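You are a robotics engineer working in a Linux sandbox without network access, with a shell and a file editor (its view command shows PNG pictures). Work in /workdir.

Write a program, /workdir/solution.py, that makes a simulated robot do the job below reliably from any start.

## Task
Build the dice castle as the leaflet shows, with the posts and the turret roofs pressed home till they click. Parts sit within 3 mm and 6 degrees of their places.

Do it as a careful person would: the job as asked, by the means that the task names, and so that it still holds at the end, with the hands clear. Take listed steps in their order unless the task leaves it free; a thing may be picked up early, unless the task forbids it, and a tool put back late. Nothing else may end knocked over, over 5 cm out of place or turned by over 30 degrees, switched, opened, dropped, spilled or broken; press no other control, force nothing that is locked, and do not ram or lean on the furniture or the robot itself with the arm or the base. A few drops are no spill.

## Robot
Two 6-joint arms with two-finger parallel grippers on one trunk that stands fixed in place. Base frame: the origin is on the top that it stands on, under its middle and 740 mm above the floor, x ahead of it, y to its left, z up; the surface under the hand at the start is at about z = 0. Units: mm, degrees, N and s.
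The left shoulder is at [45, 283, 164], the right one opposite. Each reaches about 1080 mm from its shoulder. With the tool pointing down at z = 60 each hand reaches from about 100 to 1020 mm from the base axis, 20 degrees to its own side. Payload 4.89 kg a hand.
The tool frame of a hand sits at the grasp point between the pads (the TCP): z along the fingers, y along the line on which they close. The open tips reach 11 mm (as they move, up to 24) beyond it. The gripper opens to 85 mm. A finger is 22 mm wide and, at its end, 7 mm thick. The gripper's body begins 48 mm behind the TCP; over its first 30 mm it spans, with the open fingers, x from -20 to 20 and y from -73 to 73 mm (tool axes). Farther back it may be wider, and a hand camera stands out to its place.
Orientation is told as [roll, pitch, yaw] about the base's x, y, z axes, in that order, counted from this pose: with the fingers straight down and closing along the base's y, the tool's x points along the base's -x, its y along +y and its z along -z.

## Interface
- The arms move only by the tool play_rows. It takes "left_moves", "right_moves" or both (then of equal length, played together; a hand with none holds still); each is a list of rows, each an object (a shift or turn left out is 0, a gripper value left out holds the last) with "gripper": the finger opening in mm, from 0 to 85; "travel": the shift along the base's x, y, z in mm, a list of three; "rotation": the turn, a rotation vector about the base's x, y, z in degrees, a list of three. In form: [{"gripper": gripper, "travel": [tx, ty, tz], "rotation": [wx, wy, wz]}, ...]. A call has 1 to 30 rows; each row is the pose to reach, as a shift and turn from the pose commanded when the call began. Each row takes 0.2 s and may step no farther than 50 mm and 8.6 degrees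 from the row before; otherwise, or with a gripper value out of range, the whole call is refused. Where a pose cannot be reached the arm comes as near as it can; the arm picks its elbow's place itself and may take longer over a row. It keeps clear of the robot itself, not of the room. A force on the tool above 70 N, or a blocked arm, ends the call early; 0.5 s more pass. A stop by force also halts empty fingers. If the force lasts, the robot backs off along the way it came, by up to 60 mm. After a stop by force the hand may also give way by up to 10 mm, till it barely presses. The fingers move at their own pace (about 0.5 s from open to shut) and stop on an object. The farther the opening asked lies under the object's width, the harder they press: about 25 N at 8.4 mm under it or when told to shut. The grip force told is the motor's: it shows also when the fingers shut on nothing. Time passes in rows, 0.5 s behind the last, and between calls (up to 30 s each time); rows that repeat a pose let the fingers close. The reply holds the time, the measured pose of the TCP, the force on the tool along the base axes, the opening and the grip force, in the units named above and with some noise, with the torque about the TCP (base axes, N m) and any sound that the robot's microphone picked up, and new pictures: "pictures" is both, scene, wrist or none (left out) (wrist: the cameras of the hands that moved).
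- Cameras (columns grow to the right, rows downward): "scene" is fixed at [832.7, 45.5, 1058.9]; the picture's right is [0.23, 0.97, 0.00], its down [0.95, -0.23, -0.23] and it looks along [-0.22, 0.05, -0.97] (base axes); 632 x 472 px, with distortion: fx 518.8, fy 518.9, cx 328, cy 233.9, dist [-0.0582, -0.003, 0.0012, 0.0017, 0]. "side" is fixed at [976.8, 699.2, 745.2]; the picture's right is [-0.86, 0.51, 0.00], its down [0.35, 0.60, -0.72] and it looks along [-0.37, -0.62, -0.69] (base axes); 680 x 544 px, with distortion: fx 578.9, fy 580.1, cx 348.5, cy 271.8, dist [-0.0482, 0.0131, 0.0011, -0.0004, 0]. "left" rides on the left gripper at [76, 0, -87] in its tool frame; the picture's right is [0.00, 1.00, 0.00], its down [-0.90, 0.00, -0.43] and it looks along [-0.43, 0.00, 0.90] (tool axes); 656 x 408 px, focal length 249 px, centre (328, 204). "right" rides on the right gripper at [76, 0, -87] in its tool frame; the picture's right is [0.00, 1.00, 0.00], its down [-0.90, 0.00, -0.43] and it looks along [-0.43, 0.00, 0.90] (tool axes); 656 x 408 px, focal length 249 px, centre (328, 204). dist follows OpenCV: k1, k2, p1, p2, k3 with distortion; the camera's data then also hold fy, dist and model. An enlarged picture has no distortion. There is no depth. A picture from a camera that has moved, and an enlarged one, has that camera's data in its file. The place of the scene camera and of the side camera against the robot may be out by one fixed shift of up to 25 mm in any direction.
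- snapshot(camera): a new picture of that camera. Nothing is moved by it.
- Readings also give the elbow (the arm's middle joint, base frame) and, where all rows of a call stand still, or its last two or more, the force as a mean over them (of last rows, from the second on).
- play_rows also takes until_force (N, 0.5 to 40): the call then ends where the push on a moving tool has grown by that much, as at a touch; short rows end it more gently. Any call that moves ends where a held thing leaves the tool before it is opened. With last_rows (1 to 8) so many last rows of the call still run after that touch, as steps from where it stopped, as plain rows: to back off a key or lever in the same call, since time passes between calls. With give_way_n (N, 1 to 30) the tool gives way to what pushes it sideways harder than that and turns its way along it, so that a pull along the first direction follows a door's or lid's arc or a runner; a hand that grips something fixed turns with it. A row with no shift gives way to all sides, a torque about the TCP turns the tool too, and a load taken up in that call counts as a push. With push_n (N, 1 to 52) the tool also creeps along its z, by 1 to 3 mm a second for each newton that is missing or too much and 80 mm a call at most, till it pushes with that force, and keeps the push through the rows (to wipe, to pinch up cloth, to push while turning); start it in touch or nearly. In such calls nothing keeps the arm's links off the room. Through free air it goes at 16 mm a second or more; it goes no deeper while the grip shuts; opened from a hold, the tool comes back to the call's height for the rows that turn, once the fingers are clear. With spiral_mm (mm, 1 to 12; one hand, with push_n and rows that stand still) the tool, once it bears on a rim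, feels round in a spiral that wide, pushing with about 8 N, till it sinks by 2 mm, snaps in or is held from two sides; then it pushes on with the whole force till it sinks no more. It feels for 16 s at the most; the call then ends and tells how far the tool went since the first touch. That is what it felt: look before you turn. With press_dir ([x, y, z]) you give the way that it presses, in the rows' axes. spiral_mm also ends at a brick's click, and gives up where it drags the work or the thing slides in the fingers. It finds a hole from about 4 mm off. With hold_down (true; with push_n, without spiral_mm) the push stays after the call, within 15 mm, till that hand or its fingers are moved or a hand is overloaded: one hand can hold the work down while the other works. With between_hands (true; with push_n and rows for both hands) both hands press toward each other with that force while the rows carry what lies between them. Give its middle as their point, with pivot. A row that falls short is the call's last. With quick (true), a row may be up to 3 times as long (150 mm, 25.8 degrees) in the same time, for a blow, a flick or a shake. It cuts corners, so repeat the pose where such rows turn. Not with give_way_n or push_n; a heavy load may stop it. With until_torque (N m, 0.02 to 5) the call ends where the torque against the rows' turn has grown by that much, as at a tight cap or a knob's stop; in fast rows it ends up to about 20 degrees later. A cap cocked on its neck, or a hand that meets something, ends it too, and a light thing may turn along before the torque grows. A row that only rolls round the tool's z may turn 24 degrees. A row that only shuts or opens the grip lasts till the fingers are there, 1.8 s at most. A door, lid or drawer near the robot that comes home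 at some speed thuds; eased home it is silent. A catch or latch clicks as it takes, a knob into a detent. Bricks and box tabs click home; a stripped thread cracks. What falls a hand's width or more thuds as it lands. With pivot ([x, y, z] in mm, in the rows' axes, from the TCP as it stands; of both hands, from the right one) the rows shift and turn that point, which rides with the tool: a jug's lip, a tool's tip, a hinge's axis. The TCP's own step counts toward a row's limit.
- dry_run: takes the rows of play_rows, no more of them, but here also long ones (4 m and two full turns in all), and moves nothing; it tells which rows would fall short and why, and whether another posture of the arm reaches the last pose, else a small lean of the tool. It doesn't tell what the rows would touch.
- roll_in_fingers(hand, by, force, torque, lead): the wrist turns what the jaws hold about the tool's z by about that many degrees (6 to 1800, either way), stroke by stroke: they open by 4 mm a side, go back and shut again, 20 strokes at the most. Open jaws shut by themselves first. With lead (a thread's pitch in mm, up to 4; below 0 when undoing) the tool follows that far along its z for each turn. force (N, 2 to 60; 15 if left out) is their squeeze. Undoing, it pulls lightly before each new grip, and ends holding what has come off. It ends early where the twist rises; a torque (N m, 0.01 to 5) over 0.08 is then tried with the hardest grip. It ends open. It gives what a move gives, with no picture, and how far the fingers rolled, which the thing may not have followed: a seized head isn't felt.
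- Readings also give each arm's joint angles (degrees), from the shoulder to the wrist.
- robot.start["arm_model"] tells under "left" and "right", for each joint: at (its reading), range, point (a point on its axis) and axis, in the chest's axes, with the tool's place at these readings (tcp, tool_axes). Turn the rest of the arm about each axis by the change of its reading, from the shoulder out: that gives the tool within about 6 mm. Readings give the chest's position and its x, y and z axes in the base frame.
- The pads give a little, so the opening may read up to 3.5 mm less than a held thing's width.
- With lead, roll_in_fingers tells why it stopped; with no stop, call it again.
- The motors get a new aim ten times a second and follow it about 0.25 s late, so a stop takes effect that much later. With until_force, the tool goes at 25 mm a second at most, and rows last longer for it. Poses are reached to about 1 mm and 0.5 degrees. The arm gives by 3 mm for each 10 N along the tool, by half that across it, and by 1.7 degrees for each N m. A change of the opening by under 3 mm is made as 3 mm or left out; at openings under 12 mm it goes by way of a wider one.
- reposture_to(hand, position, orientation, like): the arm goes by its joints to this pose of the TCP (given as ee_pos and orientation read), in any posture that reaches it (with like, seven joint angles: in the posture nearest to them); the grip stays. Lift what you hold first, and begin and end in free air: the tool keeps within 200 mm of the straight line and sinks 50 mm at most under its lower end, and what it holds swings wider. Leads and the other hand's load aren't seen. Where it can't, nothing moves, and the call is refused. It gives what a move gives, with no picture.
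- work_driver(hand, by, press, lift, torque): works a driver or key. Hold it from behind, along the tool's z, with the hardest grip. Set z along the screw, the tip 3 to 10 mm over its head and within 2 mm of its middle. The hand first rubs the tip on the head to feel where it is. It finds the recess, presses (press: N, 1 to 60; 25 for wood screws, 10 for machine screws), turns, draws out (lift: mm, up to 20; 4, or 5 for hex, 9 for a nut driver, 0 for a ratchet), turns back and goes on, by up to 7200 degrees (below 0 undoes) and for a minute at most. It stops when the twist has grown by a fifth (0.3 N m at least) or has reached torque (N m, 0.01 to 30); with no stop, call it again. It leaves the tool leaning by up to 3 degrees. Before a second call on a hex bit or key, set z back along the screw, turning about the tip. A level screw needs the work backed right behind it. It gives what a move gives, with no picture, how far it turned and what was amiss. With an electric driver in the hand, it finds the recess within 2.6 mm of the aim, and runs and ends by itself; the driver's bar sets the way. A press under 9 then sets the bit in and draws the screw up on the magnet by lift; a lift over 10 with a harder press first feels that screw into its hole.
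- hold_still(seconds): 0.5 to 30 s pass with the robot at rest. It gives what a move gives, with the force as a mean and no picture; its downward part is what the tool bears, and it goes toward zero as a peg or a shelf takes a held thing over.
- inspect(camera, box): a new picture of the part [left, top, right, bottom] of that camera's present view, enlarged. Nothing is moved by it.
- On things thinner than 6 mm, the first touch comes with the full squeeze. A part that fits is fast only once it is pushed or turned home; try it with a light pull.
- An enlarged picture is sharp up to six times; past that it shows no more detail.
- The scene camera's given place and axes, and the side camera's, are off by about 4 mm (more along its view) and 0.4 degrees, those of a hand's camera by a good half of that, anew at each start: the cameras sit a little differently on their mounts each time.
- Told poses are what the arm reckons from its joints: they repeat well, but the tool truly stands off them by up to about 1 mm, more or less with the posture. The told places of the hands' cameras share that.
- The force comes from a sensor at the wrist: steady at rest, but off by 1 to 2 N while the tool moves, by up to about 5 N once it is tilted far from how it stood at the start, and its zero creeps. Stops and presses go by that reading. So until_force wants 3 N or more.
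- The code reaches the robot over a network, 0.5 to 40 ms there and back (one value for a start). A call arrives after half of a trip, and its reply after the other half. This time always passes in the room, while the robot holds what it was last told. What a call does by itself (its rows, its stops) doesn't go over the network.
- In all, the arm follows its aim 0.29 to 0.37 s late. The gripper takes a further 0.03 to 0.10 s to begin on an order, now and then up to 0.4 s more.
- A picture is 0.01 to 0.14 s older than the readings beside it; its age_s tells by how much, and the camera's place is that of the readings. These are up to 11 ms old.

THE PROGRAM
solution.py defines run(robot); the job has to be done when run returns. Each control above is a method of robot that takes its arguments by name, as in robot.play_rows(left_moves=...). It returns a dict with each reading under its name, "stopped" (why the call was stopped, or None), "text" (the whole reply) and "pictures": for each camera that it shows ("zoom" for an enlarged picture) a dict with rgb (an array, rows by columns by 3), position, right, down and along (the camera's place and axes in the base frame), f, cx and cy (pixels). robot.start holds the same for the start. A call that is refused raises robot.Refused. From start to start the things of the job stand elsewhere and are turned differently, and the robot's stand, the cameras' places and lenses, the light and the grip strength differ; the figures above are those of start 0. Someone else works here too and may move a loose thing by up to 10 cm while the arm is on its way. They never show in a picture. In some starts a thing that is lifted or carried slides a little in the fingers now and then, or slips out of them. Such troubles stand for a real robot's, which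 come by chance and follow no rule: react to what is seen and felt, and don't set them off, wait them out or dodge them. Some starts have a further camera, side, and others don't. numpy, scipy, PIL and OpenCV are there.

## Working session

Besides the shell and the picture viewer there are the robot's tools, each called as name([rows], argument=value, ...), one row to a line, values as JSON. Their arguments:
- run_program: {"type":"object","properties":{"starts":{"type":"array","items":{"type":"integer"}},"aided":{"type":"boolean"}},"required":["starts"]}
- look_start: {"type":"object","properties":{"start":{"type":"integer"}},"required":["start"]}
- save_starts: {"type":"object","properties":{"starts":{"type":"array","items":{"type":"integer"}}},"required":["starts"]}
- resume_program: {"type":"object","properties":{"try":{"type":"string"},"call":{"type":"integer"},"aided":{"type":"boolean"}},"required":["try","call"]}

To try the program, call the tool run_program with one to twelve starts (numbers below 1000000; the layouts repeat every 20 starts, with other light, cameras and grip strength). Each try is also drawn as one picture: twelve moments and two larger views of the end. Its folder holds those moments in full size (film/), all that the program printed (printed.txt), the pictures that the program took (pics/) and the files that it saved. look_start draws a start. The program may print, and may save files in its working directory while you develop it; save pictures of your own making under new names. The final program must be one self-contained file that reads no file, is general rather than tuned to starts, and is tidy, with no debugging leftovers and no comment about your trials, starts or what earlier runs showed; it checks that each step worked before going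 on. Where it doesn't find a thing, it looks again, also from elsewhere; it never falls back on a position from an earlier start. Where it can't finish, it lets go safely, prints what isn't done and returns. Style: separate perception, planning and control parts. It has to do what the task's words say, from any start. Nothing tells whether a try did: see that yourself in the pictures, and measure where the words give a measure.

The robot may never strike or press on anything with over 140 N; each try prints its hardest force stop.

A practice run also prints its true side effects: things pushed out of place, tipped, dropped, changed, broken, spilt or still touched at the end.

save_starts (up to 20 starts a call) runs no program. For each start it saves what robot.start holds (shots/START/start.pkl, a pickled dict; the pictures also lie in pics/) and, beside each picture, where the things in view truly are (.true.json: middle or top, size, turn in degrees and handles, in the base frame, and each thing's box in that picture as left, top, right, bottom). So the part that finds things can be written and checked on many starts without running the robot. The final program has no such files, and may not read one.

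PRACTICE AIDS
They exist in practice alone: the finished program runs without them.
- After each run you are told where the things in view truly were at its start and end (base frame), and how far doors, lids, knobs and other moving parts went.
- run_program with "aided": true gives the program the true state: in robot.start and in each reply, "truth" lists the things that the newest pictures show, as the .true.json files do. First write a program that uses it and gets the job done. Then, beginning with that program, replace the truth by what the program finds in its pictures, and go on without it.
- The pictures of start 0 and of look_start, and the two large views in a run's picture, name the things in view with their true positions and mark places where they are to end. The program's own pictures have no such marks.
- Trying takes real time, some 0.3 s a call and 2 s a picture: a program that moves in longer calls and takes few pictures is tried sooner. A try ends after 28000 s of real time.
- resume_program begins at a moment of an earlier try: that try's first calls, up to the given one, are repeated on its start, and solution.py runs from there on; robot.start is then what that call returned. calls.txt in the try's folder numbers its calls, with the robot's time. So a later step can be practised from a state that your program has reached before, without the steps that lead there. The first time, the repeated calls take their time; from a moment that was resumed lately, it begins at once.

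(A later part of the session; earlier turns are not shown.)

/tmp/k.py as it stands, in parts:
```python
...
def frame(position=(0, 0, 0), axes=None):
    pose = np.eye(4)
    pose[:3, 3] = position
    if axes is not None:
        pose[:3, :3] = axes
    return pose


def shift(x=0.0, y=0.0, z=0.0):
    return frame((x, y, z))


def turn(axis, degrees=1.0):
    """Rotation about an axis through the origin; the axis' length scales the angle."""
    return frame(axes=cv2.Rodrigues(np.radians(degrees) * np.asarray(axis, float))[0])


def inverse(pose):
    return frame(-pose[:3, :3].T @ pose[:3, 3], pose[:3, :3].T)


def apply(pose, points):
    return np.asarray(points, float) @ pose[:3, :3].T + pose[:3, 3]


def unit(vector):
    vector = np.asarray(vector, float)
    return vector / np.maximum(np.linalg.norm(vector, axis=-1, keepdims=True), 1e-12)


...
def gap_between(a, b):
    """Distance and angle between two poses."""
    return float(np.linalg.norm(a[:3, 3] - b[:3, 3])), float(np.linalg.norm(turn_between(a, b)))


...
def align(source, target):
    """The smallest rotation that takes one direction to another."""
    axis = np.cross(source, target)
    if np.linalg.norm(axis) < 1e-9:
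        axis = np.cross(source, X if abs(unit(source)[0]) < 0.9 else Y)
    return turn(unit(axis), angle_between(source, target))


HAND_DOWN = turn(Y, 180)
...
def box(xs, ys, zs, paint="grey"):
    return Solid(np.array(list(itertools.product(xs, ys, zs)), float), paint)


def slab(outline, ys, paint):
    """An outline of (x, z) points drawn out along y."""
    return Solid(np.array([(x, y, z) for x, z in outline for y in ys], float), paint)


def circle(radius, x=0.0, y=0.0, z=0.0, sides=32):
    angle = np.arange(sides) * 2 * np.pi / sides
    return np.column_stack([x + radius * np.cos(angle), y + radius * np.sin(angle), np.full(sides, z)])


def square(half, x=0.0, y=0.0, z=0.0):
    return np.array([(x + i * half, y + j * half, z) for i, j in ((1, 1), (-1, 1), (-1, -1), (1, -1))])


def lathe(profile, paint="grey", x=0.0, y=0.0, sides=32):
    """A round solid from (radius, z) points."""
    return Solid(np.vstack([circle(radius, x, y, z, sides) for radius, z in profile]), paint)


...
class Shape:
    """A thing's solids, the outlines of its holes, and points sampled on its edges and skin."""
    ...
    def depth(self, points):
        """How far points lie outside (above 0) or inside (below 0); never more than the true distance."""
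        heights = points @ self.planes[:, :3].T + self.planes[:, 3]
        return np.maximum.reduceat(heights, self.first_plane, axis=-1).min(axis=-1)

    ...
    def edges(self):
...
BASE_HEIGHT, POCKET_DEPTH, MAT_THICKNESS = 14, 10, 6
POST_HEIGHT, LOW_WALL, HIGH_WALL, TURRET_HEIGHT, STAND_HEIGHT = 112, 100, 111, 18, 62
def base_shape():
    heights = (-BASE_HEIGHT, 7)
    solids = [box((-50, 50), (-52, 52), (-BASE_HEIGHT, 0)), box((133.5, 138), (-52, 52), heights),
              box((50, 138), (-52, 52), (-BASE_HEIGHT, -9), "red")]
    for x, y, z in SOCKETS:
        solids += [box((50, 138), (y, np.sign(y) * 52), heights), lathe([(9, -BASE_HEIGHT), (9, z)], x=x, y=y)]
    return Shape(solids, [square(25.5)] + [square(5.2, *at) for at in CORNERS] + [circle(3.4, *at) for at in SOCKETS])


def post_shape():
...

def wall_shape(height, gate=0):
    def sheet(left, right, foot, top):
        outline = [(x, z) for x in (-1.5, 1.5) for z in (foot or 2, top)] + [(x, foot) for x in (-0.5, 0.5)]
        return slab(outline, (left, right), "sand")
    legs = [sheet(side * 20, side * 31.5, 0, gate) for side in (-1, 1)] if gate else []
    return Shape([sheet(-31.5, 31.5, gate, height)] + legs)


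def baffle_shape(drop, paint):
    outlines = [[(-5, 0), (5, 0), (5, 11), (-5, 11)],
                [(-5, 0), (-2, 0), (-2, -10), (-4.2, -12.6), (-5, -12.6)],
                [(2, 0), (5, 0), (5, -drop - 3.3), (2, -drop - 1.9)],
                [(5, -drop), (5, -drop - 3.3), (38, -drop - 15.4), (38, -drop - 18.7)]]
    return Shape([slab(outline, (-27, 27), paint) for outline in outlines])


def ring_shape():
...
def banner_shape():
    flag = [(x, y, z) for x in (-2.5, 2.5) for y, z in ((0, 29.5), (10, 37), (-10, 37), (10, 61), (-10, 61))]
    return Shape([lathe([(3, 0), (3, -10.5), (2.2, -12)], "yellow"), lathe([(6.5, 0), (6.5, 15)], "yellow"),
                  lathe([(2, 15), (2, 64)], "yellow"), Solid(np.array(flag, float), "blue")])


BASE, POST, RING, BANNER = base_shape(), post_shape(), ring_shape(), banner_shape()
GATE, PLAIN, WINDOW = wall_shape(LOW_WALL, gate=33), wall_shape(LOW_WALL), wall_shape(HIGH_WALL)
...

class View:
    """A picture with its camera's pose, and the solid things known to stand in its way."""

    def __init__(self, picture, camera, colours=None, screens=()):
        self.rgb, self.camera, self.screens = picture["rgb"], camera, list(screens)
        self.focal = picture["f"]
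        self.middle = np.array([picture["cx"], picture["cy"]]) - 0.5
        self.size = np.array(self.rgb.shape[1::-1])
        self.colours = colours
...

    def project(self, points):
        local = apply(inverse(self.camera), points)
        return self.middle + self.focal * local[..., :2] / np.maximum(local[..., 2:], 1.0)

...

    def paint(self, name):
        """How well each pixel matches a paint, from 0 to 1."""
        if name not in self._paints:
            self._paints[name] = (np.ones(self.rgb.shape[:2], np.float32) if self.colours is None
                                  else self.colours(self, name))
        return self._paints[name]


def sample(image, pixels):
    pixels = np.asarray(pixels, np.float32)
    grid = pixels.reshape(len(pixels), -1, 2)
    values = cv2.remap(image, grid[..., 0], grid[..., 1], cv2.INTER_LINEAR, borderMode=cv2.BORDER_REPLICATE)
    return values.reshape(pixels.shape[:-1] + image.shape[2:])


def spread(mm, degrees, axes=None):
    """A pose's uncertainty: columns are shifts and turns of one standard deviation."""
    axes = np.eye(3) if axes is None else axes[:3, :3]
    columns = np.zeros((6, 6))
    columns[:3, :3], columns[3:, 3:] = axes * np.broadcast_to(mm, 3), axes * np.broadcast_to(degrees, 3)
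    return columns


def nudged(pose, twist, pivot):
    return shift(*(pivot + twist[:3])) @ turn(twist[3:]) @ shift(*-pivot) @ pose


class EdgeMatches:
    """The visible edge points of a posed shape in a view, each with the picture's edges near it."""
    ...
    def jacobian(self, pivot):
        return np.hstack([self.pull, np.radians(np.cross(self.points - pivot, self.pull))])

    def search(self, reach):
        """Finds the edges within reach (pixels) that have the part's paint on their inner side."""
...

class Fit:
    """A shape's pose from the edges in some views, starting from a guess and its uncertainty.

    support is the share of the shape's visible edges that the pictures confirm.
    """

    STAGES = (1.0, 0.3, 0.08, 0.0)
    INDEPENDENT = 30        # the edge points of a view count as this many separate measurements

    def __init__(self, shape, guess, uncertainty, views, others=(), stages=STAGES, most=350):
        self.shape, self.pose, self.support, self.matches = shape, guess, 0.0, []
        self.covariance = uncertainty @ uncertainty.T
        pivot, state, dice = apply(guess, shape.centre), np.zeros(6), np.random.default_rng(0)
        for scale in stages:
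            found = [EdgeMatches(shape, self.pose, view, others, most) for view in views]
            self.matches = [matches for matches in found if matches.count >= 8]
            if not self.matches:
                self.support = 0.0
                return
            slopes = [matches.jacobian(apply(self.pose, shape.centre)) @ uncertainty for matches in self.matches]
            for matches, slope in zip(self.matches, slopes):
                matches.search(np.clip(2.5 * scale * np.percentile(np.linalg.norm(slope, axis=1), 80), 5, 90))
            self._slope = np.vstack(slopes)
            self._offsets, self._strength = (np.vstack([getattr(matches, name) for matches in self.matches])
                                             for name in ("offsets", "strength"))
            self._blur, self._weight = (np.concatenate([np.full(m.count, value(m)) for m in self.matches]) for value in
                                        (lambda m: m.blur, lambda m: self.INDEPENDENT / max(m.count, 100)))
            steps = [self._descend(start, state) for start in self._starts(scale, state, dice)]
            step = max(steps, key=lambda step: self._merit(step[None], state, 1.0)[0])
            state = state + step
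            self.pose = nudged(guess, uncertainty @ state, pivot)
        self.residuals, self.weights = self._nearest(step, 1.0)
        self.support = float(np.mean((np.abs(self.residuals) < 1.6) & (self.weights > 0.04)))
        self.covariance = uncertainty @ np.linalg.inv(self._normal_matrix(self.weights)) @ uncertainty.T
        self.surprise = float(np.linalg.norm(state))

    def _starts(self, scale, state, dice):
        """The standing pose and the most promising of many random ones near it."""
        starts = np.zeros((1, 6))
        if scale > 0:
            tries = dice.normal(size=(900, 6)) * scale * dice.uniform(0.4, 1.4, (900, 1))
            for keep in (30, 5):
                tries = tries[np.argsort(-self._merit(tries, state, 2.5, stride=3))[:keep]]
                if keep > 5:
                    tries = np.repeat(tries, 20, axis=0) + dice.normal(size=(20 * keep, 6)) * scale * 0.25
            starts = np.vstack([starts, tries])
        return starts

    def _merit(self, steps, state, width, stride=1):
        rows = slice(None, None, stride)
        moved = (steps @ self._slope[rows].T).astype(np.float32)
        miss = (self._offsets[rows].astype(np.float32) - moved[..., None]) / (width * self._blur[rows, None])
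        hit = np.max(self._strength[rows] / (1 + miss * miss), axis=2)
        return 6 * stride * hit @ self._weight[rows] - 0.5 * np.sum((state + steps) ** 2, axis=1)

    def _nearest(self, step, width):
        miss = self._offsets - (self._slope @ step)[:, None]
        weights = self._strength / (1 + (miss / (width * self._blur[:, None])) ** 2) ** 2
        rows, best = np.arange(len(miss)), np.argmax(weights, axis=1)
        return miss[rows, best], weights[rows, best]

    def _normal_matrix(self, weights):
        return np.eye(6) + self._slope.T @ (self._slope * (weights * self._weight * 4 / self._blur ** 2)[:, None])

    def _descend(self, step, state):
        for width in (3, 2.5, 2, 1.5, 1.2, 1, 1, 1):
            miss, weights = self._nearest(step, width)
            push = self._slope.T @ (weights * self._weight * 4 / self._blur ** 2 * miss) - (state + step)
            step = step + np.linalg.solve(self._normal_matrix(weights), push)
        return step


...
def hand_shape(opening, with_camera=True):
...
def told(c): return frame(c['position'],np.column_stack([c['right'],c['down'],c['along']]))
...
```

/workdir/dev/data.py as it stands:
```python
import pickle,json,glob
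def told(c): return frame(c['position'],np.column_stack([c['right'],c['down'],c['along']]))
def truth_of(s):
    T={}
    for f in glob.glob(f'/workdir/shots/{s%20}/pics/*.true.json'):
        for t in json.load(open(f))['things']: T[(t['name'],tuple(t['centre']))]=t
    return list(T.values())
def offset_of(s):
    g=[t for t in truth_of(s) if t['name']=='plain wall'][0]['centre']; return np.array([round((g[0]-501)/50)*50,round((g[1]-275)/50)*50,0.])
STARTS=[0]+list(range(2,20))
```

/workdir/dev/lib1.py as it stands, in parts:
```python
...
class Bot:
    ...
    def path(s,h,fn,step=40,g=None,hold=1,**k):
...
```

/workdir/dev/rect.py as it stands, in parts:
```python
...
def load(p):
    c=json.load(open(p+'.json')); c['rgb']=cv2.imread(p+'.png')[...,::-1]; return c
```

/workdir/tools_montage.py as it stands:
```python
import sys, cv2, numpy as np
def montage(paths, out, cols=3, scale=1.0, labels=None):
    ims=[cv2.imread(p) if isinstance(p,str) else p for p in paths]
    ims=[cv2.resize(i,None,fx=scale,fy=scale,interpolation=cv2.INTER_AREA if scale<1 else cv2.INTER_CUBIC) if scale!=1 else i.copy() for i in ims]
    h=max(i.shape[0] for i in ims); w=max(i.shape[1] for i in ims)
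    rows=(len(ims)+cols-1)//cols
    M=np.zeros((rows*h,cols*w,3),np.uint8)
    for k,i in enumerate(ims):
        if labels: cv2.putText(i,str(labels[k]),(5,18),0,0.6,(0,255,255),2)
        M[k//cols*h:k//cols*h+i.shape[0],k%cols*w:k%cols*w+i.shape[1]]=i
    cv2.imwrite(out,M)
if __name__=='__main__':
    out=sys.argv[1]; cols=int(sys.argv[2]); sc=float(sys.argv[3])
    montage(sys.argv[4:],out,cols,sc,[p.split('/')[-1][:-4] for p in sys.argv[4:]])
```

View /workdir/m1.png

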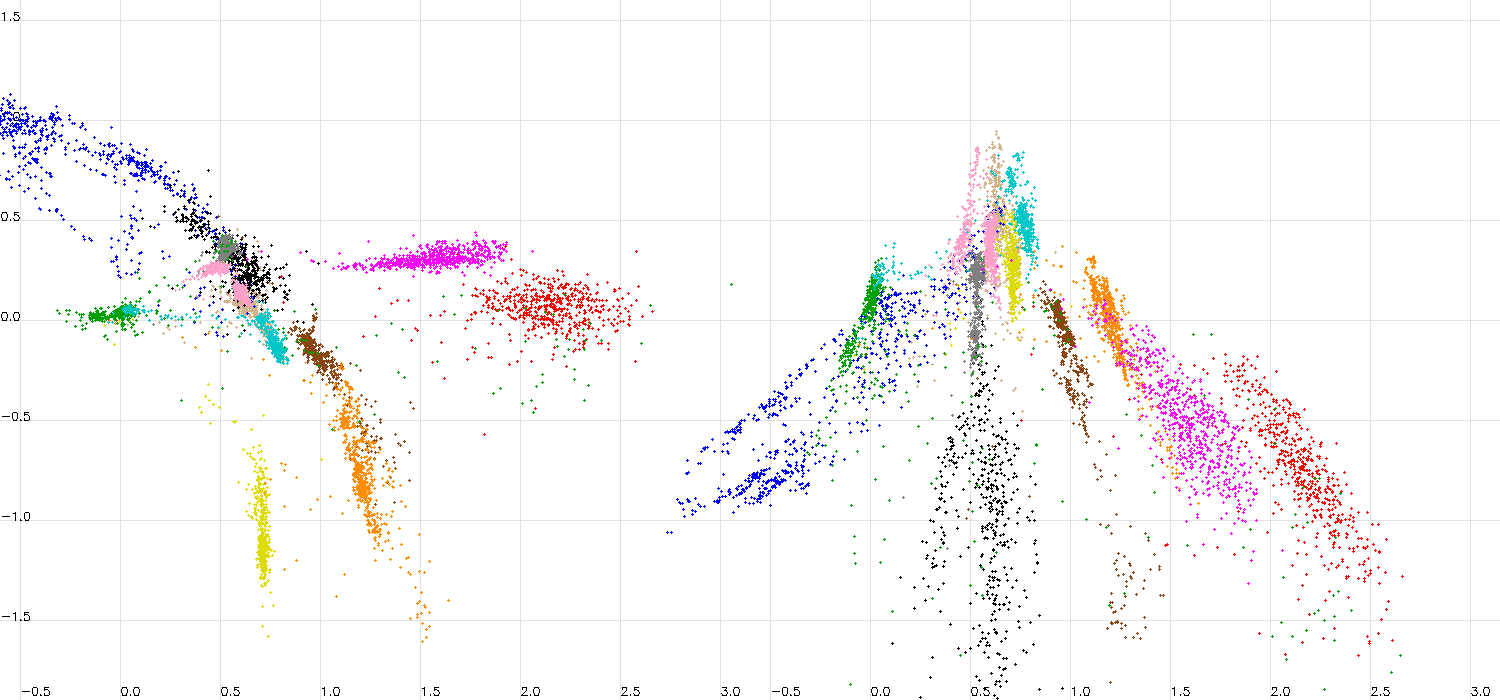

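```bash
cd /workdir; python - <<'E'
import pickle
st=pickle.load(open('shots/0/start.pkl','rb')); print([k for k in st]); print(st['arm_model']['right']['range'],st['arm_model']['left']['range'])
import numpy as np
for s in [0]+list(range(2,20)):
    st=pickle.load(open(f'shots/{s}/start.pkl','rb')); print(s,np.round(st['left_ee_pos']),np.round(st['right_ee_pos']),st['left_orientation'][2],np.round(st['pictures']['scene']['position']),list(st['pictures'])==['scene','side','left','right'] or list(st['pictures'])[0])
E
cat dev/kitp.py | head -70
```

```text
['stopped', 'text', 't', 'left_ee_pos', 'left_orientation', 'left_wrist_force', 'left_ft_torque', 'left_width', 'left_gripper_force', 'left_joint angles', 'left_elbow', 'right_ee_pos', 'right_orientation', 'right_wrist_force', 'right_ft_torque', 'right_width', 'right_gripper_force', 'right_joint angles', 'right_elbow', 'chest position', 'chest axes', 'pictures', 'arm_model']
[[-170.0, 170.0], [-95.0, 112.0], [0.0, 0.0], [2.0, 164.0], [-66.0, 273.0], [-170.0, 170.0], [-175.0, 175.0]] [[-170.0, 170.0], [-95.0, 112.0], [0.0, 0.0], [2.0, 164.0], [-66.0, 273.0], [-170.0, 170.0], [-175.0, 175.0]]
0 [578. 229. 351.] [ 523. -203.  244.] 0.0 [ 833.   46. 1059.] scene
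2 [564. 282. 330.] [ 528. -190.  264.] 0.0 [ 805.   53. 1002.] scene
3 [542. 346. 304.] [ 653. -282.  272.] -0.1 [ 868.  174. 1054.] scene
4 [596. 344. 337.] [ 505. -244.  310.] 0.0 [ 966.  262. 1035.] scene
5 [514. 225. 272.] [ 418. -225.  354.] 0.0 [887. 126. 990.] scene
6 [585. 222. 312.] [ 589. -296.  314.] 0.1 [847. 104. 992.] scene
7 [556. 246. 300.] [ 589. -182.  296.] 0.0 [949. 216. 974.] scene
8 [610. 373. 323.] [ 653. -282.  272.] 0.0 [ 836.  220. 1054.] scene
9 [579. 325. 280.] [ 549. -114.  267.] 0.1 [897.  26. 975.] scene
10 [619. 413. 262.] [ 654. -283.  263.] 0.0 [ 931.   58. 1025.] scene
11 [519. 213. 252.] [ 528. -190.  328.] 0.0 [763. 389. 998.] scene
12 [636. 464. 314.] [558. -65. 282.] 0.0 [ 846.  113. 1017.] scene
13 [526. 197. 337.] [ 530. -186.  254.] 0.0 [986.  71. 961.] scene
14 [526. 194. 345.] [ 555. -226.  304.] 0.0 [884. 257. 970.] scene
15 [570. 203. 257.] [ 653. -282.  257.] 0.0 [911. 202. 989.] scene
16 [595. 235. 318.] [ 653. -282.  272.] 0.0 [964.  -4. 945.] scene
17 [592. 198. 335.] [ 530. -184.  337.] 0.0 [ 820.   44. 1020.] scene
18 [650. 276. 248.] [ 504. -248.  345.] 0.0 [ 910. -172.  983.] scene
19 [659. 461. 316.] [ 653. -282.  271.] 0.0 [ 991.   38. 1356.] scene
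CORNERS=[(x,y) for x in(-36,36) for y in(-36,36)]
DIMS=dict(
 base=dict(back=-50,front=50,half=52,thick=13.5,hole=5.2,pocket=25.5,wall=4.5,rim=7,end=138,sx=133.6,sy=47.5,sr=9,st=9,sh=3.3,floor=-9),
 post=dict(half=8,groove=2,core=4,top=112,ten=5,tl=10,peg=3.7,pc=115,pt=120,ptr=1.6,lead=3,ll=4),
 ring=dict(bar=4.5,bh=12,mh=18,ml=4,mp=16.5,tr=11,th=18,pr=3,ph=25,pt=2.3,pc=23),
 roof=dict(sr=11,sh=10,cr=12.5,h=33,tr=1.2,hole=3.3),
 ramp=dict(half=25,low=10,h=40,flat=-20),
 wall=dict(half=31.5,t=1.5,h=100,gw=22,gh=34),
 orange=dict(half=27,top=11,lip=12.5,lip2=10,d=35.4,t=3.3,tip=38,drop=15.4),
 yellow=dict(half=27,top=11,lip=12.5,lip2=10,d=11.6,t=3.3,tip=38,drop=15.4),
 banner=dict(pin=3,pl=12,fr=6.5,fh=15,pole=2,ft=30,fs=37,fe=61,top=64,fw=10,t=2.5),
)
def make(name,**o):
    d=type('D',(),{**DIMS[name],**o})
    if name=='base':
        S=[box((d.back,d.front),(-d.half,d.half),(-d.thick,0)),box((d.end-d.wall,d.end),(-d.half,d.half),(-d.thick,d.rim)),box((d.front,d.end),(-d.half,d.half),(-d.thick,d.floor))]
        for s in(-1,1):
            S+=[box((d.front,d.end),(s*d.half,s*(d.half-d.wall)),(-d.thick,d.rim)),lathe([(d.sr,-d.thick),(d.sr,d.st)],'grey',d.sx,s*d.sy)]
        return Shape(S,[square(d.pocket)]+[square(d.hole,*c) for c in CORNERS]+[circle(d.sh,d.sx,s*d.sy,d.st) for s in(-1,1)])
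    if name=='post':
        S=[box((-d.core,d.core),(-d.core,d.core),(0,d.top)),Solid(np.vstack([square(d.ten),square(d.ten,z=1.5-d.tl),square(d.ten-1,z=-d.tl)]),'grey'),lathe([(d.peg,d.top),(d.peg,d.pc),(d.ptr,d.pt)],'grey')]
        for i in(-1,1):
            for j in(-1,1):
                S.append(Solid(np.array([(i*x,j*y,z) for g,z in((d.groove,0),(d.groove,d.top-d.ll),(d.lead,d.top)) for x in(g,d.half) for y in(g,d.half)]),'grey'))
        return Shape(S)
    if name=='ring':
        S=[]
        for x,y in CORNERS: S+=[lathe([(d.tr,0),(d.tr,d.th)],'grey',x,y),lathe([(d.pr,d.th),(d.pr,d.pc),(d.pt,d.ph)],'grey',x,y)]
        for s in(-36,36):
            w=(s-d.bar,s+d.bar)
            for l,z in [((-36,36),(0,d.bh))]+[((m-d.ml,m+d.ml),(d.bh,d.mh)) for m in(-d.mp,0,d.mp)]:
                S+=[box(l,w,z),box(w,l,z)]
        return Shape(S)
    if name=='roof': return Shape([lathe([(d.sr,0),(d.sr,d.sh)],'red'),lathe([(d.cr,d.sh),(d.tr,d.h)],'red')],[circle(d.hole)])
    if name=='ramp': return Shape([slab([(d.half,0),(d.half,d.low),(d.flat,d.h),(-d.half,d.h),(-d.half,0)],(-d.half,d.half),'brown')])
    if name=='wall': return Shape([box((-d.t,d.t),(-d.half,d.half),(d.gh,d.h),'sand')]+[box((-d.t,d.t),(s*d.gw,s*d.half),(0,d.gh),'sand') for s in(-1,1)])
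    if name in('orange','yellow'):
        w=(-d.half,d.half)
        return Shape([box((-5,5),w,(0,d.top),name),slab([(-5,0),(-2,0),(-2,-d.lip2),(-4.2,-d.lip),(-5,-d.lip)],w,name),slab([(2,0),(5,0),(5,-d.d-d.t),(2,-d.d-d.t+1.4)],w,name),slab([(5,-d.d),(5,-d.d-d.t),(d.tip,-d.d-d.drop),(d.tip,-d.d-d.drop-d.t)],w,name)])
    if name=='banner':
        return Shape([lathe([(d.pin,0),(d.pin,1.5-d.pl),(d.pin-.8,-d.pl)],'yellow'),lathe([(d.fr,0),(d.fr,d.fh)],'yellow'),lathe([(d.pole,d.fh),(d.pole,d.top)],'yellow'),
            Solid(np.array([(x,y,z) for x in(-d.t,d.t) for y,z in((0,d.ft),(d.fw,d.fs),(-d.fw,d.fs),(d.fw,d.fe),(-d.fw,d.fe))]),'blue')])
```

```bash
cd /workdir; python - <<'E'
import re
s=open('src/c_kit.py').read()
s=s.replace('"sand"','"pale"').replace('(-BASE_HEIGHT, -9), "red")','(-BASE_HEIGHT, -9), "felt")')
s=s.replace('''def wall_shape(height, gate=0):
    def sheet(left, right, foot, top):
        outline = [(x, z) for x in (-1.5, 1.5) for z in (foot or 2, top)] + [(x, foot) for x in (-0.5, 0.5)]
        return slab(outline, (left, right), "pale")
    legs = [sheet(side * 20, side * 31.5, 0, gate) for side in (-1, 1)] if gate else []
    return Shape([sheet(-31.5, 31.5, gate, height)] + legs)
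''','''def wall_shape(height, gate=0, prints=()):
    def sheet(left, right, foot, top):
        outline = [(x, z) for x in (-1.5, 1.5) for z in (foot or 2, top)] + [(x, foot) for x in (-0.5, 0.5)]
        return slab(outline, (left, right), "pale")
    legs = [sheet(side * 20, side * 31.5, 0, gate) for side in (-1, 1)] if gate else []
    marks = [box((-1.5, 1.5), (-6, 6), heights, paint) for paint, heights in prints]
    return Shape([sheet(-31.5, 31.5, gate, height)] + legs + marks)
''')
s=s[:s.index("BASE, POST, RING")]+'''def leaflet_shape(width=420, length=300, lean=62):
    top = np.array([-np.cos(np.radians(lean)), np.sin(np.radians(lean))]) * length
    board = slab([(0, 0), (-3, 0), top, top - (3, 1)], (-width / 2, width / 2), "pale")
    return Shape([board], skin_step=8)


# Where a part can be held: the middle between the pads, the line on which they close, the part's width there,
# the best direction for the fingers to point in, and how far the tips may reach beyond the middle (best first).
Grip = collections.namedtuple("Grip", "middle closing width pointing depths")


class Kind:
    """A sort of thing: its shape, the directions that can point down when it lies loose, the holder that it
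    may stand in, how many turns about z leave it the same, and its grips (best first)."""

    def __init__(self, name, shape, lies, turns=1, grips=(), holder=None):
        self.name, self.shape, self.turns, self.grips = name, shape, turns, grips
        self.holder = holder and Shape([holder])
        self.rests = [(align(unit(down), -Z), shape) for down in lies]
        if holder:
            self.rests.append((np.eye(4), Shape(shape.solids + [holder], shape.holes)))
        self.symmetries = [turn(Z, 360 * i / turns) for i in range(turns)]


def wall_kind(name, height, **features):
    grips = [Grip((0, 0, height - 10), X, 3, -Z, (10,)), Grip((0, 0, 45), Y, 63, X, (8, 0.6))]
    return Kind(name, wall_shape(height, **features), [X], 2, grips, box((-5, 5), (-35, 35), (0, 14), "pale"))


def baffle_kind(paint, drop):
    grips = [Grip((0, 0, 3), X, 10, -Z, (8,)), Grip((8, 0, -drop), Y, 54, -X, (6, 0)),
             Grip((28, 0, -drop - 12.4), unit((0.42, 0, 0.91)), 3, unit((-0.91, 0, 0.42)), (6,))]
    lies = [(-np.sin(angle), 0, -np.cos(angle)) for angle in np.radians([30, 45, 60, 74, 90, 180, 210, 235])]
    return Kind(paint + " baffle", baffle_shape(drop, paint), lies + [Y, -Y], 1, grips, STAND_PLATE)


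STAND_PLATE = box((-1.5, 1.5), (-31.5, 31.5), (-STAND_HEIGHT, 0), "pale")
STAND = Kind("stand", Shape([STAND_PLATE]), [-Z], 2)
LEAFLET = Kind("leaflet", leaflet_shape(), [-Z])
BASE = Kind("base", base_shape(), [-Z])
RAMP = Kind("ramp", Shape([slab([(25, 0), (25, 10), (-20, 40), (-25, 40), (-25, 0)], (-25, 25), "brown")]),
            [-Z, -X, Y, -Y, (30, 0, 45)], 1,
            [Grip((-8, 0, 22), Y, 50, -Z, (8, 3)), Grip((0, 0, 8), X, 50, -Z, (5,)), Grip((-20, 0, 20), Z, 40, X, (4,))])
POST = Kind("post", post_shape(), [X], 4, [Grip((0, 0, z), Y, 16, -Z, (12, 5)) for z in (100, 60)],
            box((-10, 10), (-10, 10), (-10, 0), "pale"))
GATE = wall_kind("gate wall", LOW_WALL, gate=33, prints=[("blue", (62, 78))])
PLAIN = wall_kind("plain wall", LOW_WALL)
WINDOW = wall_kind("window wall", HIGH_WALL, prints=[("grey", (50, 72))])
ORANGE, YELLOW = baffle_kind("orange", 35.4), baffle_kind("yellow", 11.6)
RING = Kind("ring", ring_shape(), [-Z, Z], 4, [Grip((36, 0, 10), X, 9, -Z, (7,))])
ROOF = Kind("roof", Shape([lathe([(11, 0), (11, 10)], "red"), lathe([(12.5, 10), (1.2, 33)], "red")], [circle(3.5)]),
            [-Z, (23, 0, 11.3)], 24, [Grip((0, 0, 10), Y, 25, -Z, (7, 4))])
BANNER = Kind("banner", banner_shape(), [X], 2,
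              [Grip((0, 0, 54), X, 5, -Z, (11,)), Grip((0, 0, 9), Y, 13, X, (5,)), Grip((0, 0, 50), Y, 20, X, (3,))],
              lathe([(9, -12), (9, 0)], "pale"))
KIT = {BASE: 1, RAMP: 1, POST: 4, PLAIN: 1, GATE: 1, WINDOW: 2, ORANGE: 1, YELLOW: 1, RING: 1, ROOF: 4, BANNER: 2}


class Thing:
    def __init__(self, kind, pose, shape=None):
        self.kind, self.pose, self.shape = kind, pose, shape or kind.shape

    @property
    def centre(self):
        return apply(self.pose, self.shape.centre)

    def __iter__(self):
        return iter((self.shape, self.pose))
'''
open('src/c_kit.py','w').write(s)

s=open('src/d_fit.py').read()
old=s[s.index("class View:"):s.index("    def project(")]
s=s.replace(old,'''# Each paint from lit to shaded, as log(red/green), log(blue/green) and log brightness against the mat's colour,
# with how far a colour may stray from that line.
PAINTS = {
    "mat": ([(0.10, 0.06, 0.4), (0.0, 0.03, 0.0), (-0.4, 0.0, -0.9)], 0.10),
    "wood": ([(0.69, 0.01, 0.9), (0.81, -0.20, 0.25), (0.93, -0.38, -0.3)], 0.045),
    "pale": ([(0.52, 0.26, 1.0), (0.61, 0.12, 0.55), (0.66, 0.05, -0.1)], 0.055),
    "grey": ([(0.53, 0.35, 0.4), (0.54, 0.34, -0.4)], 0.06),
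    "grey ": ([(0.55, 0.33, -0.5), (0.58, 0.28, -2.2)], 0.17),
    "brown": ([(0.88, -0.03, 0.15), (1.10, -0.30, -0.6), (1.30, -0.60, -1.5)], 0.07),
    "orange": ([(1.08, -0.35, 0.4), (1.27, -1.0, -0.25), (1.5, -1.6, -0.9)], 0.11),
    "yellow": ([(0.66, -0.6, 0.65), (0.72, -1.25, 0.0), (0.8, -1.7, -0.7)], 0.13),
    "red": ([(1.6, 0.05, -0.1), (2.2, 0.07, -0.8), (2.5, 0.0, -1.6)], 0.16),
    "felt": ([(1.1, 0.26, 0.1), (1.95, 0.36, -1.1)], 0.08),
    "blue": ([(0.1, 0.72, 0.2), (-0.9, 1.1, -1.0)], 0.18),
}


def log_colours(rgb):
    return np.log(rgb.astype(np.float32) + 4)


def mat_colour(pictures):
    """The mat's colour as a camera shows it, which tells that camera's gain and colour cast."""
    colours = np.vstack([log_colours(picture["rgb"][::3, ::3]).reshape(-1, 3) for picture in pictures])
    green = (colours[:, 1] > colours[:, 0] + 0.3) & (colours[:, 1] > colours[:, 2] + 0.08) & (colours[:, 1] > 3.6)
    return np.median(colours[green], axis=0) if green.sum() > 300 else np.log([72, 125, 95])


class Palette:
    """A table from colours to the chance that they show each paint."""

    LOW, STEP, COUNT = np.array([-1.4, -2.0, -2.6]), np.array([0.03, 0.03, 0.12]), (150, 120, 34)
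    SCALE = np.array([1, 1, 0.35])      # brightness varies more than hue

    def __init__(self):
        grid = (self.LOW + np.indices(self.COUNT).reshape(3, -1).T * self.STEP) * self.SCALE
        self.chances = collections.defaultdict(float)
        for name, (line, stray) in PAINTS.items():
            line = np.array(line) * self.SCALE
            misses = [grid - a - np.clip((grid - a) @ (b - a) / np.sum((b - a) ** 2), 0, 1)[:, None] * (b - a)
                      for a, b in zip(line, line[1:])]
            miss = np.min(np.sum(np.square(misses), axis=2), axis=0) / stray ** 2
            self.chances[name.strip()] += np.float32((1 + miss / 6) ** -4 / stray)
        total = sum(self.chances.values()) + 0.01
        self.chances = {name: chance / total for name, chance in self.chances.items()}

    def entries(self, rgb, mat):
        colours = cv2.GaussianBlur(log_colours(rgb), (0, 0), 0.6) - np.float32(mat)
        features = colours @ np.float32([[1, 0, 1 / 3], [-1, -1, 1 / 3], [0, 1, 1 / 3]])
        index = np.rint((features - self.LOW) / self.STEP).astype(int)
        return np.ravel_multi_index(tuple(np.moveaxis(index, -1, 0)), self.COUNT, mode="clip")


PALETTE = Palette()


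class View:
    """A picture with its camera's pose, the mat's colour in it, and the solid things known to stand in its way."""

    def __init__(self, picture, camera, mat, screens=()):
        self.rgb, self.camera, self.mat, self.screens = picture["rgb"], camera, mat, list(screens)
        self.focal = picture["f"]
        self.middle = np.array([picture["cx"], picture["cy"]]) - 0.5
        self.size = np.array(self.rgb.shape[1::-1])
        self._slopes, self._cache = {}, {}

''')
old=s[s.index("    def paint(self"):s.index("def sample(")]
s=s.replace(old,'''    def paint(self, name):
        """How well each pixel matches a paint, from 0 to 1."""
        if "entries" not in self._cache:
            self._cache["entries"] = PALETTE.entries(self.rgb, self.mat)
        if name not in self._cache:
            self._cache[name] = PALETTE.chances[name][self._cache["entries"]]
        return self._cache[name]

    def open_pixels(self):
        """1 where no screen covers the picture, else 0."""
        mask = np.ones(self.rgb.shape[:2], np.float32)
        for shape, pose in self.screens:
            for solid in shape.solids:
                points = apply(pose, np.linspace(*np.array(solid.edges).transpose(1, 0, 2)[:2], 8)).reshape(-1, 3)
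                points = points[apply(inverse(self.camera), points)[:, 2] > 10]
                if len(points) > 2:
                    cv2.fillConvexPoly(mask, cv2.convexHull(np.int32(self.project(points))), 0)
        return mask

    def homography(self, corner, cell):
        """From the cells of a level grid with that corner to pixels."""
        lens = np.array([[self.focal, 0, self.middle[0]], [0, self.focal, self.middle[1]], [0, 0, 1]])
        return lens @ inverse(self.camera)[:3] @ np.column_stack([(cell, 0, 0, 0), (0, cell, 0, 0), (*corner, 1)])


''')
open('src/d_fit.py','w').write(s)
E
cat > src/e_find.py <<'E'


# ======================================================================================
# Perception: finding things anywhere on the table
# ======================================================================================

def paint_layers(views, name, corner, cell, counts, fewest=2):
    """For a block of cells (z, y, x): how well all the views that see a cell agree that it has this paint."""
    sums = np.zeros((*counts, 2), np.float32)
    for view in views:
        image = np.dstack([np.log(view.paint(name) + 0.08), np.ones_like(view.paint(name))])
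        image *= view.open_pixels()[..., None]
        for level, layer in enumerate(sums):
            layer += cv2.warpPerspective(image, view.homography(corner + Z * level * cell, cell), counts[:0:-1],
                                         flags=cv2.INTER_LINEAR | cv2.WARP_INVERSE_MAP)
    agreement = np.exp(sums[..., 0] / np.maximum(sums[..., 1], 1e-3)) - 0.08
    return np.where(sums[..., 1] > fewest - 0.5, agreement, np.float32(0.25))


def find_mat(views):
    """The mat's middle and axes (y along its longer side) as a pose, and half its size; None if it isn't seen."""
    corner, cell = np.array([100, -900, MAT_THICKNESS]), 3
    seen = np.max([paint_layers([view], "mat", corner, cell, (1, 600, 350), 1)[0] for view in views], axis=0) > 0.6
    labels, count = ndimage.label(ndimage.binary_closing(ndimage.binary_opening(seen, iterations=4), iterations=6))
    if count == 0:
        return None
    rows, columns = np.nonzero(labels == np.argmax(np.bincount(labels.ravel())[1:]) + 1)
    middle, size, angle = cv2.minAreaRect(np.float32(np.column_stack([columns, rows]) * cell + corner[:2]))
    if size[0] > size[1]:
        size, angle = size[::-1], angle + 90
    return shift(*middle, MAT_THICKNESS) @ turn(Z, (angle + 90) % 180 - 90), np.array(size) / 2


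@functools.lru_cache(maxsize=None)
def probes(shape, gap):
    """Points that should show each of a shape's paints, and points around it that should not: (paint, points, weight)."""
    dice = np.random.default_rng(0)
    groups = []
    for paint in sorted({solid.paint for solid in shape.solids}):
        skin = Shape([solid for solid in shape.solids if solid.paint == paint], skin_step=shape.skin_step).skin
        groups.append((paint, dice.permutation(skin)[:60], np.sqrt(len(skin))))
    total = sum(weight for _, _, weight in groups)
    around = dice.uniform(shape.low - 2 * gap, shape.high + 2 * gap, (4000, 3))
    around = around[np.abs(shape.depth(around) - 1.3 * gap) < 0.4 * gap][:60]
    main = max(groups, key=lambda group: group[2])[0]
    return [(paint, points, weight / total) for paint, points, weight in groups] + [(main, around, -0.6)]


Sighting = collections.namedtuple("Sighting", "merit thing stands")


class Search:
    """Finds things by their paints in a block of space that several views show, then by their edges."""

    def __init__(self, views, low, high, known=(), cell=3.0, fewest=2):
        self.views, self.known, self.cell, self.fewest = views, list(known), cell, fewest
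        self.corner = np.array(low, float)
        self.counts = tuple(int(count) for count in ((np.array(high) - low) / cell + 1)[::-1])
        self.volumes = {}

    def volume(self, paint):
        if paint not in self.volumes:
            self.volumes[paint] = paint_layers(self.views, paint, self.corner, self.cell, self.counts, self.fewest)
            for thing in self.known:
                self._erase(thing, self.volumes[paint])
        return self.volumes[paint]

    def _erase(self, thing, volume):
        corners = self._cells(apply(thing.pose, thing.shape.vertices))
        low = np.clip(corners.min(axis=0) - 2, 0, self.counts).astype(int)
        high = np.clip(corners.max(axis=0) + 3, 0, self.counts).astype(int)
        for level in range(low[0], high[0]):
            cells = np.mgrid[level:level + 1, low[1]:high[1], low[2]:high[2]].reshape(3, -1).T
            points = apply(inverse(thing.pose), self.corner + cells[:, ::-1] * self.cell)
            volume[tuple(cells[thing.shape.depth(points) < 2.5].T)] = 0

    def _cells(self, points):
        return ((points - self.corner) / self.cell)[..., ::-1]

    def scores(self, shape, poses):
        total = 0
        for paint, points, weight in probes(shape, 2 * self.cell):
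            cells = self._cells(np.einsum("nij,pj->npi", poses[:, :3, :3], points) + poses[:, None, :3, 3])
            values = ndimage.map_coordinates(self.volume(paint), np.moveaxis(cells, -1, 0), order=1)
            total = total + weight * values.mean(axis=1)
        return total

    def _guesses(self, kind):
        """For each way the kind can rest, the places and headings at which its paints match best."""
        for rest, shape in kind.rests:
            upright = abs(rest[2, 2]) > 0.99
            span = 360 / kind.turns if upright else 360
            steps = max(1, int(np.radians(span) * np.ptp(apply(rest, shape.vertices)[:, :2], axis=0).max()
                               / (4 * self.cell)))
            lift = shift(z=MAT_THICKNESS / 2 - apply(rest, shape.vertices)[:, 2].min())
            poses = []
            for heading in np.arange(steps) * span / steps:
                pose = lift @ turn(Z, heading) @ rest
                poses += [shift(*place) @ pose for place in self._best_places(shape, pose)]
            yield shape, np.array(poses).reshape(-1, 4, 4)

    def _best_places(self, shape, pose):
        levels, rows, columns = self.counts
        total = np.zeros((rows, columns), np.float32)
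        for paint, points, weight in probes(shape, 2 * self.cell):
            cells = np.rint((apply(pose, points[:30]) - Z * self.corner[2]) / self.cell).astype(int)
            for x, y, z in cells[(cells[:, 2] >= 0) & (cells[:, 2] < levels)]:
                part = self.volume(paint)[z, max(y, 0):rows + min(y, 0), max(x, 0):columns + min(x, 0)]
                top, left = max(-y, 0), max(-x, 0)
                total[top:top + part.shape[0], left:left + part.shape[1]] += np.float32(weight / len(cells)) * part
        peaks = np.argwhere((total > 0.22) & (total == cv2.dilate(total, np.ones((7, 7)))))
        peaks = peaks[np.argsort(-total[tuple(peaks.T)])[:10]]
        return self.corner[:2] + peaks[:, ::-1] * self.cell

    def _climb(self, shape, pose):
        """Improves a pose by random trials that keep it at table height."""
        dice = np.random.default_rng(0)
        for size in self.cell * np.array([1, 1, 0.7, 0.7, 0.5, 0.3]):
            steps = dice.normal(size=(100, 6)) * size * np.array([1, 1, 0.5, 0.5, 0.5, 1])
            steps[0] = 0
            poses = np.tile(pose, (len(steps), 1, 1))
            poses[:, :3, :3] = Rotation.from_rotvec(steps[:, 3:] / shape.radius).as_matrix() @ pose[:3, :3]
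            poses[:, :3, 3] = apply(pose, shape.centre) + steps[:, :3] - poses[:, :3, :3] @ shape.centre
            lowest = (poses[:, 2, :3] @ shape.vertices.T).min(axis=1) + poses[:, 2, 3]
            poses[:, 2, 3] += np.clip(lowest, 0, MAT_THICKNESS) - lowest
            pose = poses[np.argmax(self.scores(shape, poses))]
        return pose

    def _sight(self, kind, guesses):
        """The best sighting of a kind among its guesses, or None."""
        ranked = sorted(((score, shape, pose) for shape, poses in guesses if len(poses)
                         for score, pose in zip(self.scores(shape, poses), poses)), key=lambda entry: -entry[0])
        climbed = []
        for _, shape, pose in ranked[:40]:
            if len(climbed) < 5 and not any(alike(kind, pose, other, 10, 20) for _, _, other in climbed):
                pose = self._climb(shape, pose)
                climbed.append((self.scores(shape, pose[None])[0], shape, pose))
        sightings = []
        for score, shape, pose in sorted(climbed, key=lambda entry: -entry[0])[:3]:
            if score > max(0.25, 0.85 * max(entry[0] for entry in climbed)):
                uncertainty = spread(0.7 * self.cell, np.degrees(0.8 * self.cell / shape.radius))
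                fit = Fit([(shape, pose)], uncertainty, self.views, self.known, stages=(1.0, 0.2, 0.0), most=80)
                sightings.append(Sighting(score * fit.support, Thing(kind, fit.pose), shape is not kind.shape))
        return max(sightings, key=lambda sighting: sighting.merit, default=None)

    def find(self, wanted, least=0.12):
        """Sightings of so many things of each kind, the surest first; each is taken out of the further search."""
        wanted = collections.Counter(wanted)
        guesses = {kind: list(self._guesses(kind)) for kind in wanted}
        best, found = {}, []
        while True:
            best = {kind: best[kind] if kind in best else self._sight(kind, guesses[kind]) for kind in +wanted}
            sighting = max(filter(None, best.values()), key=lambda sighting: sighting.merit, default=None)
            if sighting is None or sighting.merit < least:
                return found
            found.append(sighting)
            thing = sighting.thing
            wanted[thing.kind] -= 1
            for piece in [thing] + [Thing(None, thing.pose, thing.kind.holder)][:sighting.stands]:
                self.known.append(piece)
                for volume in self.volumes.values():
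                    self._erase(piece, volume)
            best = {kind: other for kind, other in best.items() if other is None or kind is not thing.kind
                    and np.linalg.norm(other.thing.centre - thing.centre) > thing.shape.radius + kind.shape.radius}


def alike(kind, a, b, mm, degrees):
    """Whether two poses put a thing of this kind in about the same place, seen through its symmetries."""
    centres = apply(a, kind.shape.centre), apply(b, kind.shape.centre)
    return np.linalg.norm(centres[0] - centres[1]) < mm and gap_between(nearest_twin(kind, a, b), b)[1] < degrees


def nearest_twin(kind, pose, other):
    """Of the poses that look the same as this one, the one that is turned least from the other."""
    return max((pose @ symmetry for symmetry in kind.symmetries), key=lambda twin: np.sum(twin[:3, :3] * other[:3, :3]))
E
python - <<'E'
s=open('/workdir/src/d_fit.py').read()
old=s[s.index("class Fit:"):s.index("    def _starts(")]
s=s.replace(old,'''class Fit:
    """The pose of a rigid group of (shape, pose) pairs from the edges in some views, given the guess' uncertainty.

    pose is that of the first; support is the share of the visible edges that the pictures confirm.
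    """

    STAGES = (1.0, 0.3, 0.08, 0.0)
    INDEPENDENT = 30        # the edge points of a view count as this many separate measurements

    def __init__(self, group, uncertainty, views, others=(), stages=STAGES, most=350, pivot=None):
        group = [tuple(member) for member in group]
        self.pose, self.motion, self.support, self.surprise = group[0][1], np.eye(4), 0.0, 0.0
        self.covariance = uncertainty @ uncertainty.T
        pivot = apply(self.pose, group[0][0].centre) if pivot is None else pivot
        state, dice = np.zeros(6), np.random.default_rng(0)
        for scale in stages:
            moved = [(shape, self.motion @ pose) for shape, pose in group]
            found = [[EdgeMatches(shape, pose, view, [*moved[:i], *moved[i + 1:], *others], most)
                      for i, (shape, pose) in enumerate(moved)] for view in views]
            self.matches, weights = [], []
            for in_view in found:
                count = sum(matches.count for matches in in_view)
                self.matches += [matches for matches in in_view if matches.count and count >= 8]
                weights += [self.INDEPENDENT / max(count, 100)] * (count if count >= 8 else 0)
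            if not self.matches:
                return
            slopes = [matches.jacobian(apply(self.motion, pivot)) @ uncertainty for matches in self.matches]
            for matches, slope in zip(self.matches, slopes):
                matches.search(np.clip(2.5 * scale * np.percentile(np.linalg.norm(slope, axis=1), 80), 5, 90))
            self._slope, self._weight = np.vstack(slopes), np.array(weights)
            self._offsets = np.vstack([matches.offsets for matches in self.matches])
            self._strength = np.vstack([matches.strength for matches in self.matches])
            self._blur = np.concatenate([np.full(matches.count, matches.blur) for matches in self.matches])
            steps = [self._descend(start, state) for start in self._starts(scale, state, dice)]
            step = max(steps, key=lambda step: self._merit(step[None], state, 1.0)[0])
            state = state + step
            self.motion = nudged(np.eye(4), uncertainty @ state, pivot)
            self.pose = self.motion @ group[0][1]
        self.residuals, self.weights = self._nearest(step, 1.0)
        self.support = float(np.mean((np.abs(self.residuals) < 1.6) & (self.weights > 0.04)))
        self.covariance = uncertainty @ np.linalg.inv(self._normal_matrix(self.weights)) @ uncertainty.T
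        self.surprise = float(np.linalg.norm(state))

''')
open('/workdir/src/d_fit.py','w').write(s)
E
cat > dev/build.sh <<'E'
cd /workdir; cat src/*.py dev/data.py dev/dbg2.py > /tmp/k.py
E
cat > dev/dbg2.py <<'E'
import time,sys
sys.path.insert(0,'/workdir')
from tools_montage import montage
def rpy(r,p,y): return frame(axes=Rotation.from_euler('xyz',[r,p,y],degrees=True).as_matrix())@HAND_DOWN
def at(p,r=0,pi=0,y=0): return shift(*p)@rpy(r,pi,y)
def overlay(view,items,gamma=.8,scale=1):
    items=[tuple(i) for i in items]
    im=np.uint8(255*(view.rgb[...,::-1]/255.)**gamma).copy()
    if scale!=1: im=cv2.resize(im,None,fx=scale,fy=scale,interpolation=cv2.INTER_CUBIC)
    for k,(shape,pose) in enumerate(items):
        m=EdgeMatches(shape,pose,view,[i for j,i in enumerate(items) if j!=k],3000)
        if m.count==0: continue
        m.search(5)
        ok=np.any((np.abs(m.offsets)<1.6)&(m.strength>.1),axis=1)
        for p,o in zip(m.pixels,ok): cv2.circle(im,tuple(int(round(((v+.5)*scale-.5)*16)) for v in p),8,(0,255,0) if o else (255,0,255),-1,cv2.LINE_AA,4)
    return im
def describe(P): return f"{np.round(P[:3,3],1)} rpy{np.round(Rotation.from_matrix(P[:3,:3]).as_euler('xyz',degrees=True),1)}"
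COL=dict(brown=(19,69,139),red=(0,0,255),pale=(255,255,255),orange=(0,140,255),yellow=(0,220,220),blue=(255,0,0),grey=(128,128,128),felt=(255,0,255),mat=(0,120,0),wood=(140,140,0))
def classes(v): return np.uint8(sum(v.paint(n)[...,None]*np.float32(c) for n,c in COL.items())*(.5+.5*v.open_pixels()[...,None]))
def survey_views(s):
    L=pickle.load(open(f'/workdir/runs/007_start{s}/log.pkl','rb'))[:-1]
    mats={h:mat_colour([l['pic'] for l in L if l['cam']==h]) for h in('left','right')}
    V=[]
    for l in L:
        h=l['cam']; T=at(l['st'][h+'_ee_pos'],*l['st'][h+'_orientation'])
        v=View(l['pic'],told(l['pic']),mats[h],[(hand_shape(85,False),T)]); v.side=h; v.tool=T; V.append(v)
    return V
E
sh dev/build.sh; cat > /tmp/t.py <<'E'
import time;t0=time.time()
exec(open('/tmp/k.py').read()); print(time.time()-t0)
ims=[]
for s,k in((0,0),(0,12),(14,2),(14,10),(3,6),(18,8)):
    V=survey_views(s); ims.append(classes(V[k]))
montage(ims,'m1.png',3)
E
python /tmp/t.py
```

```text
0.9354491233825684
```

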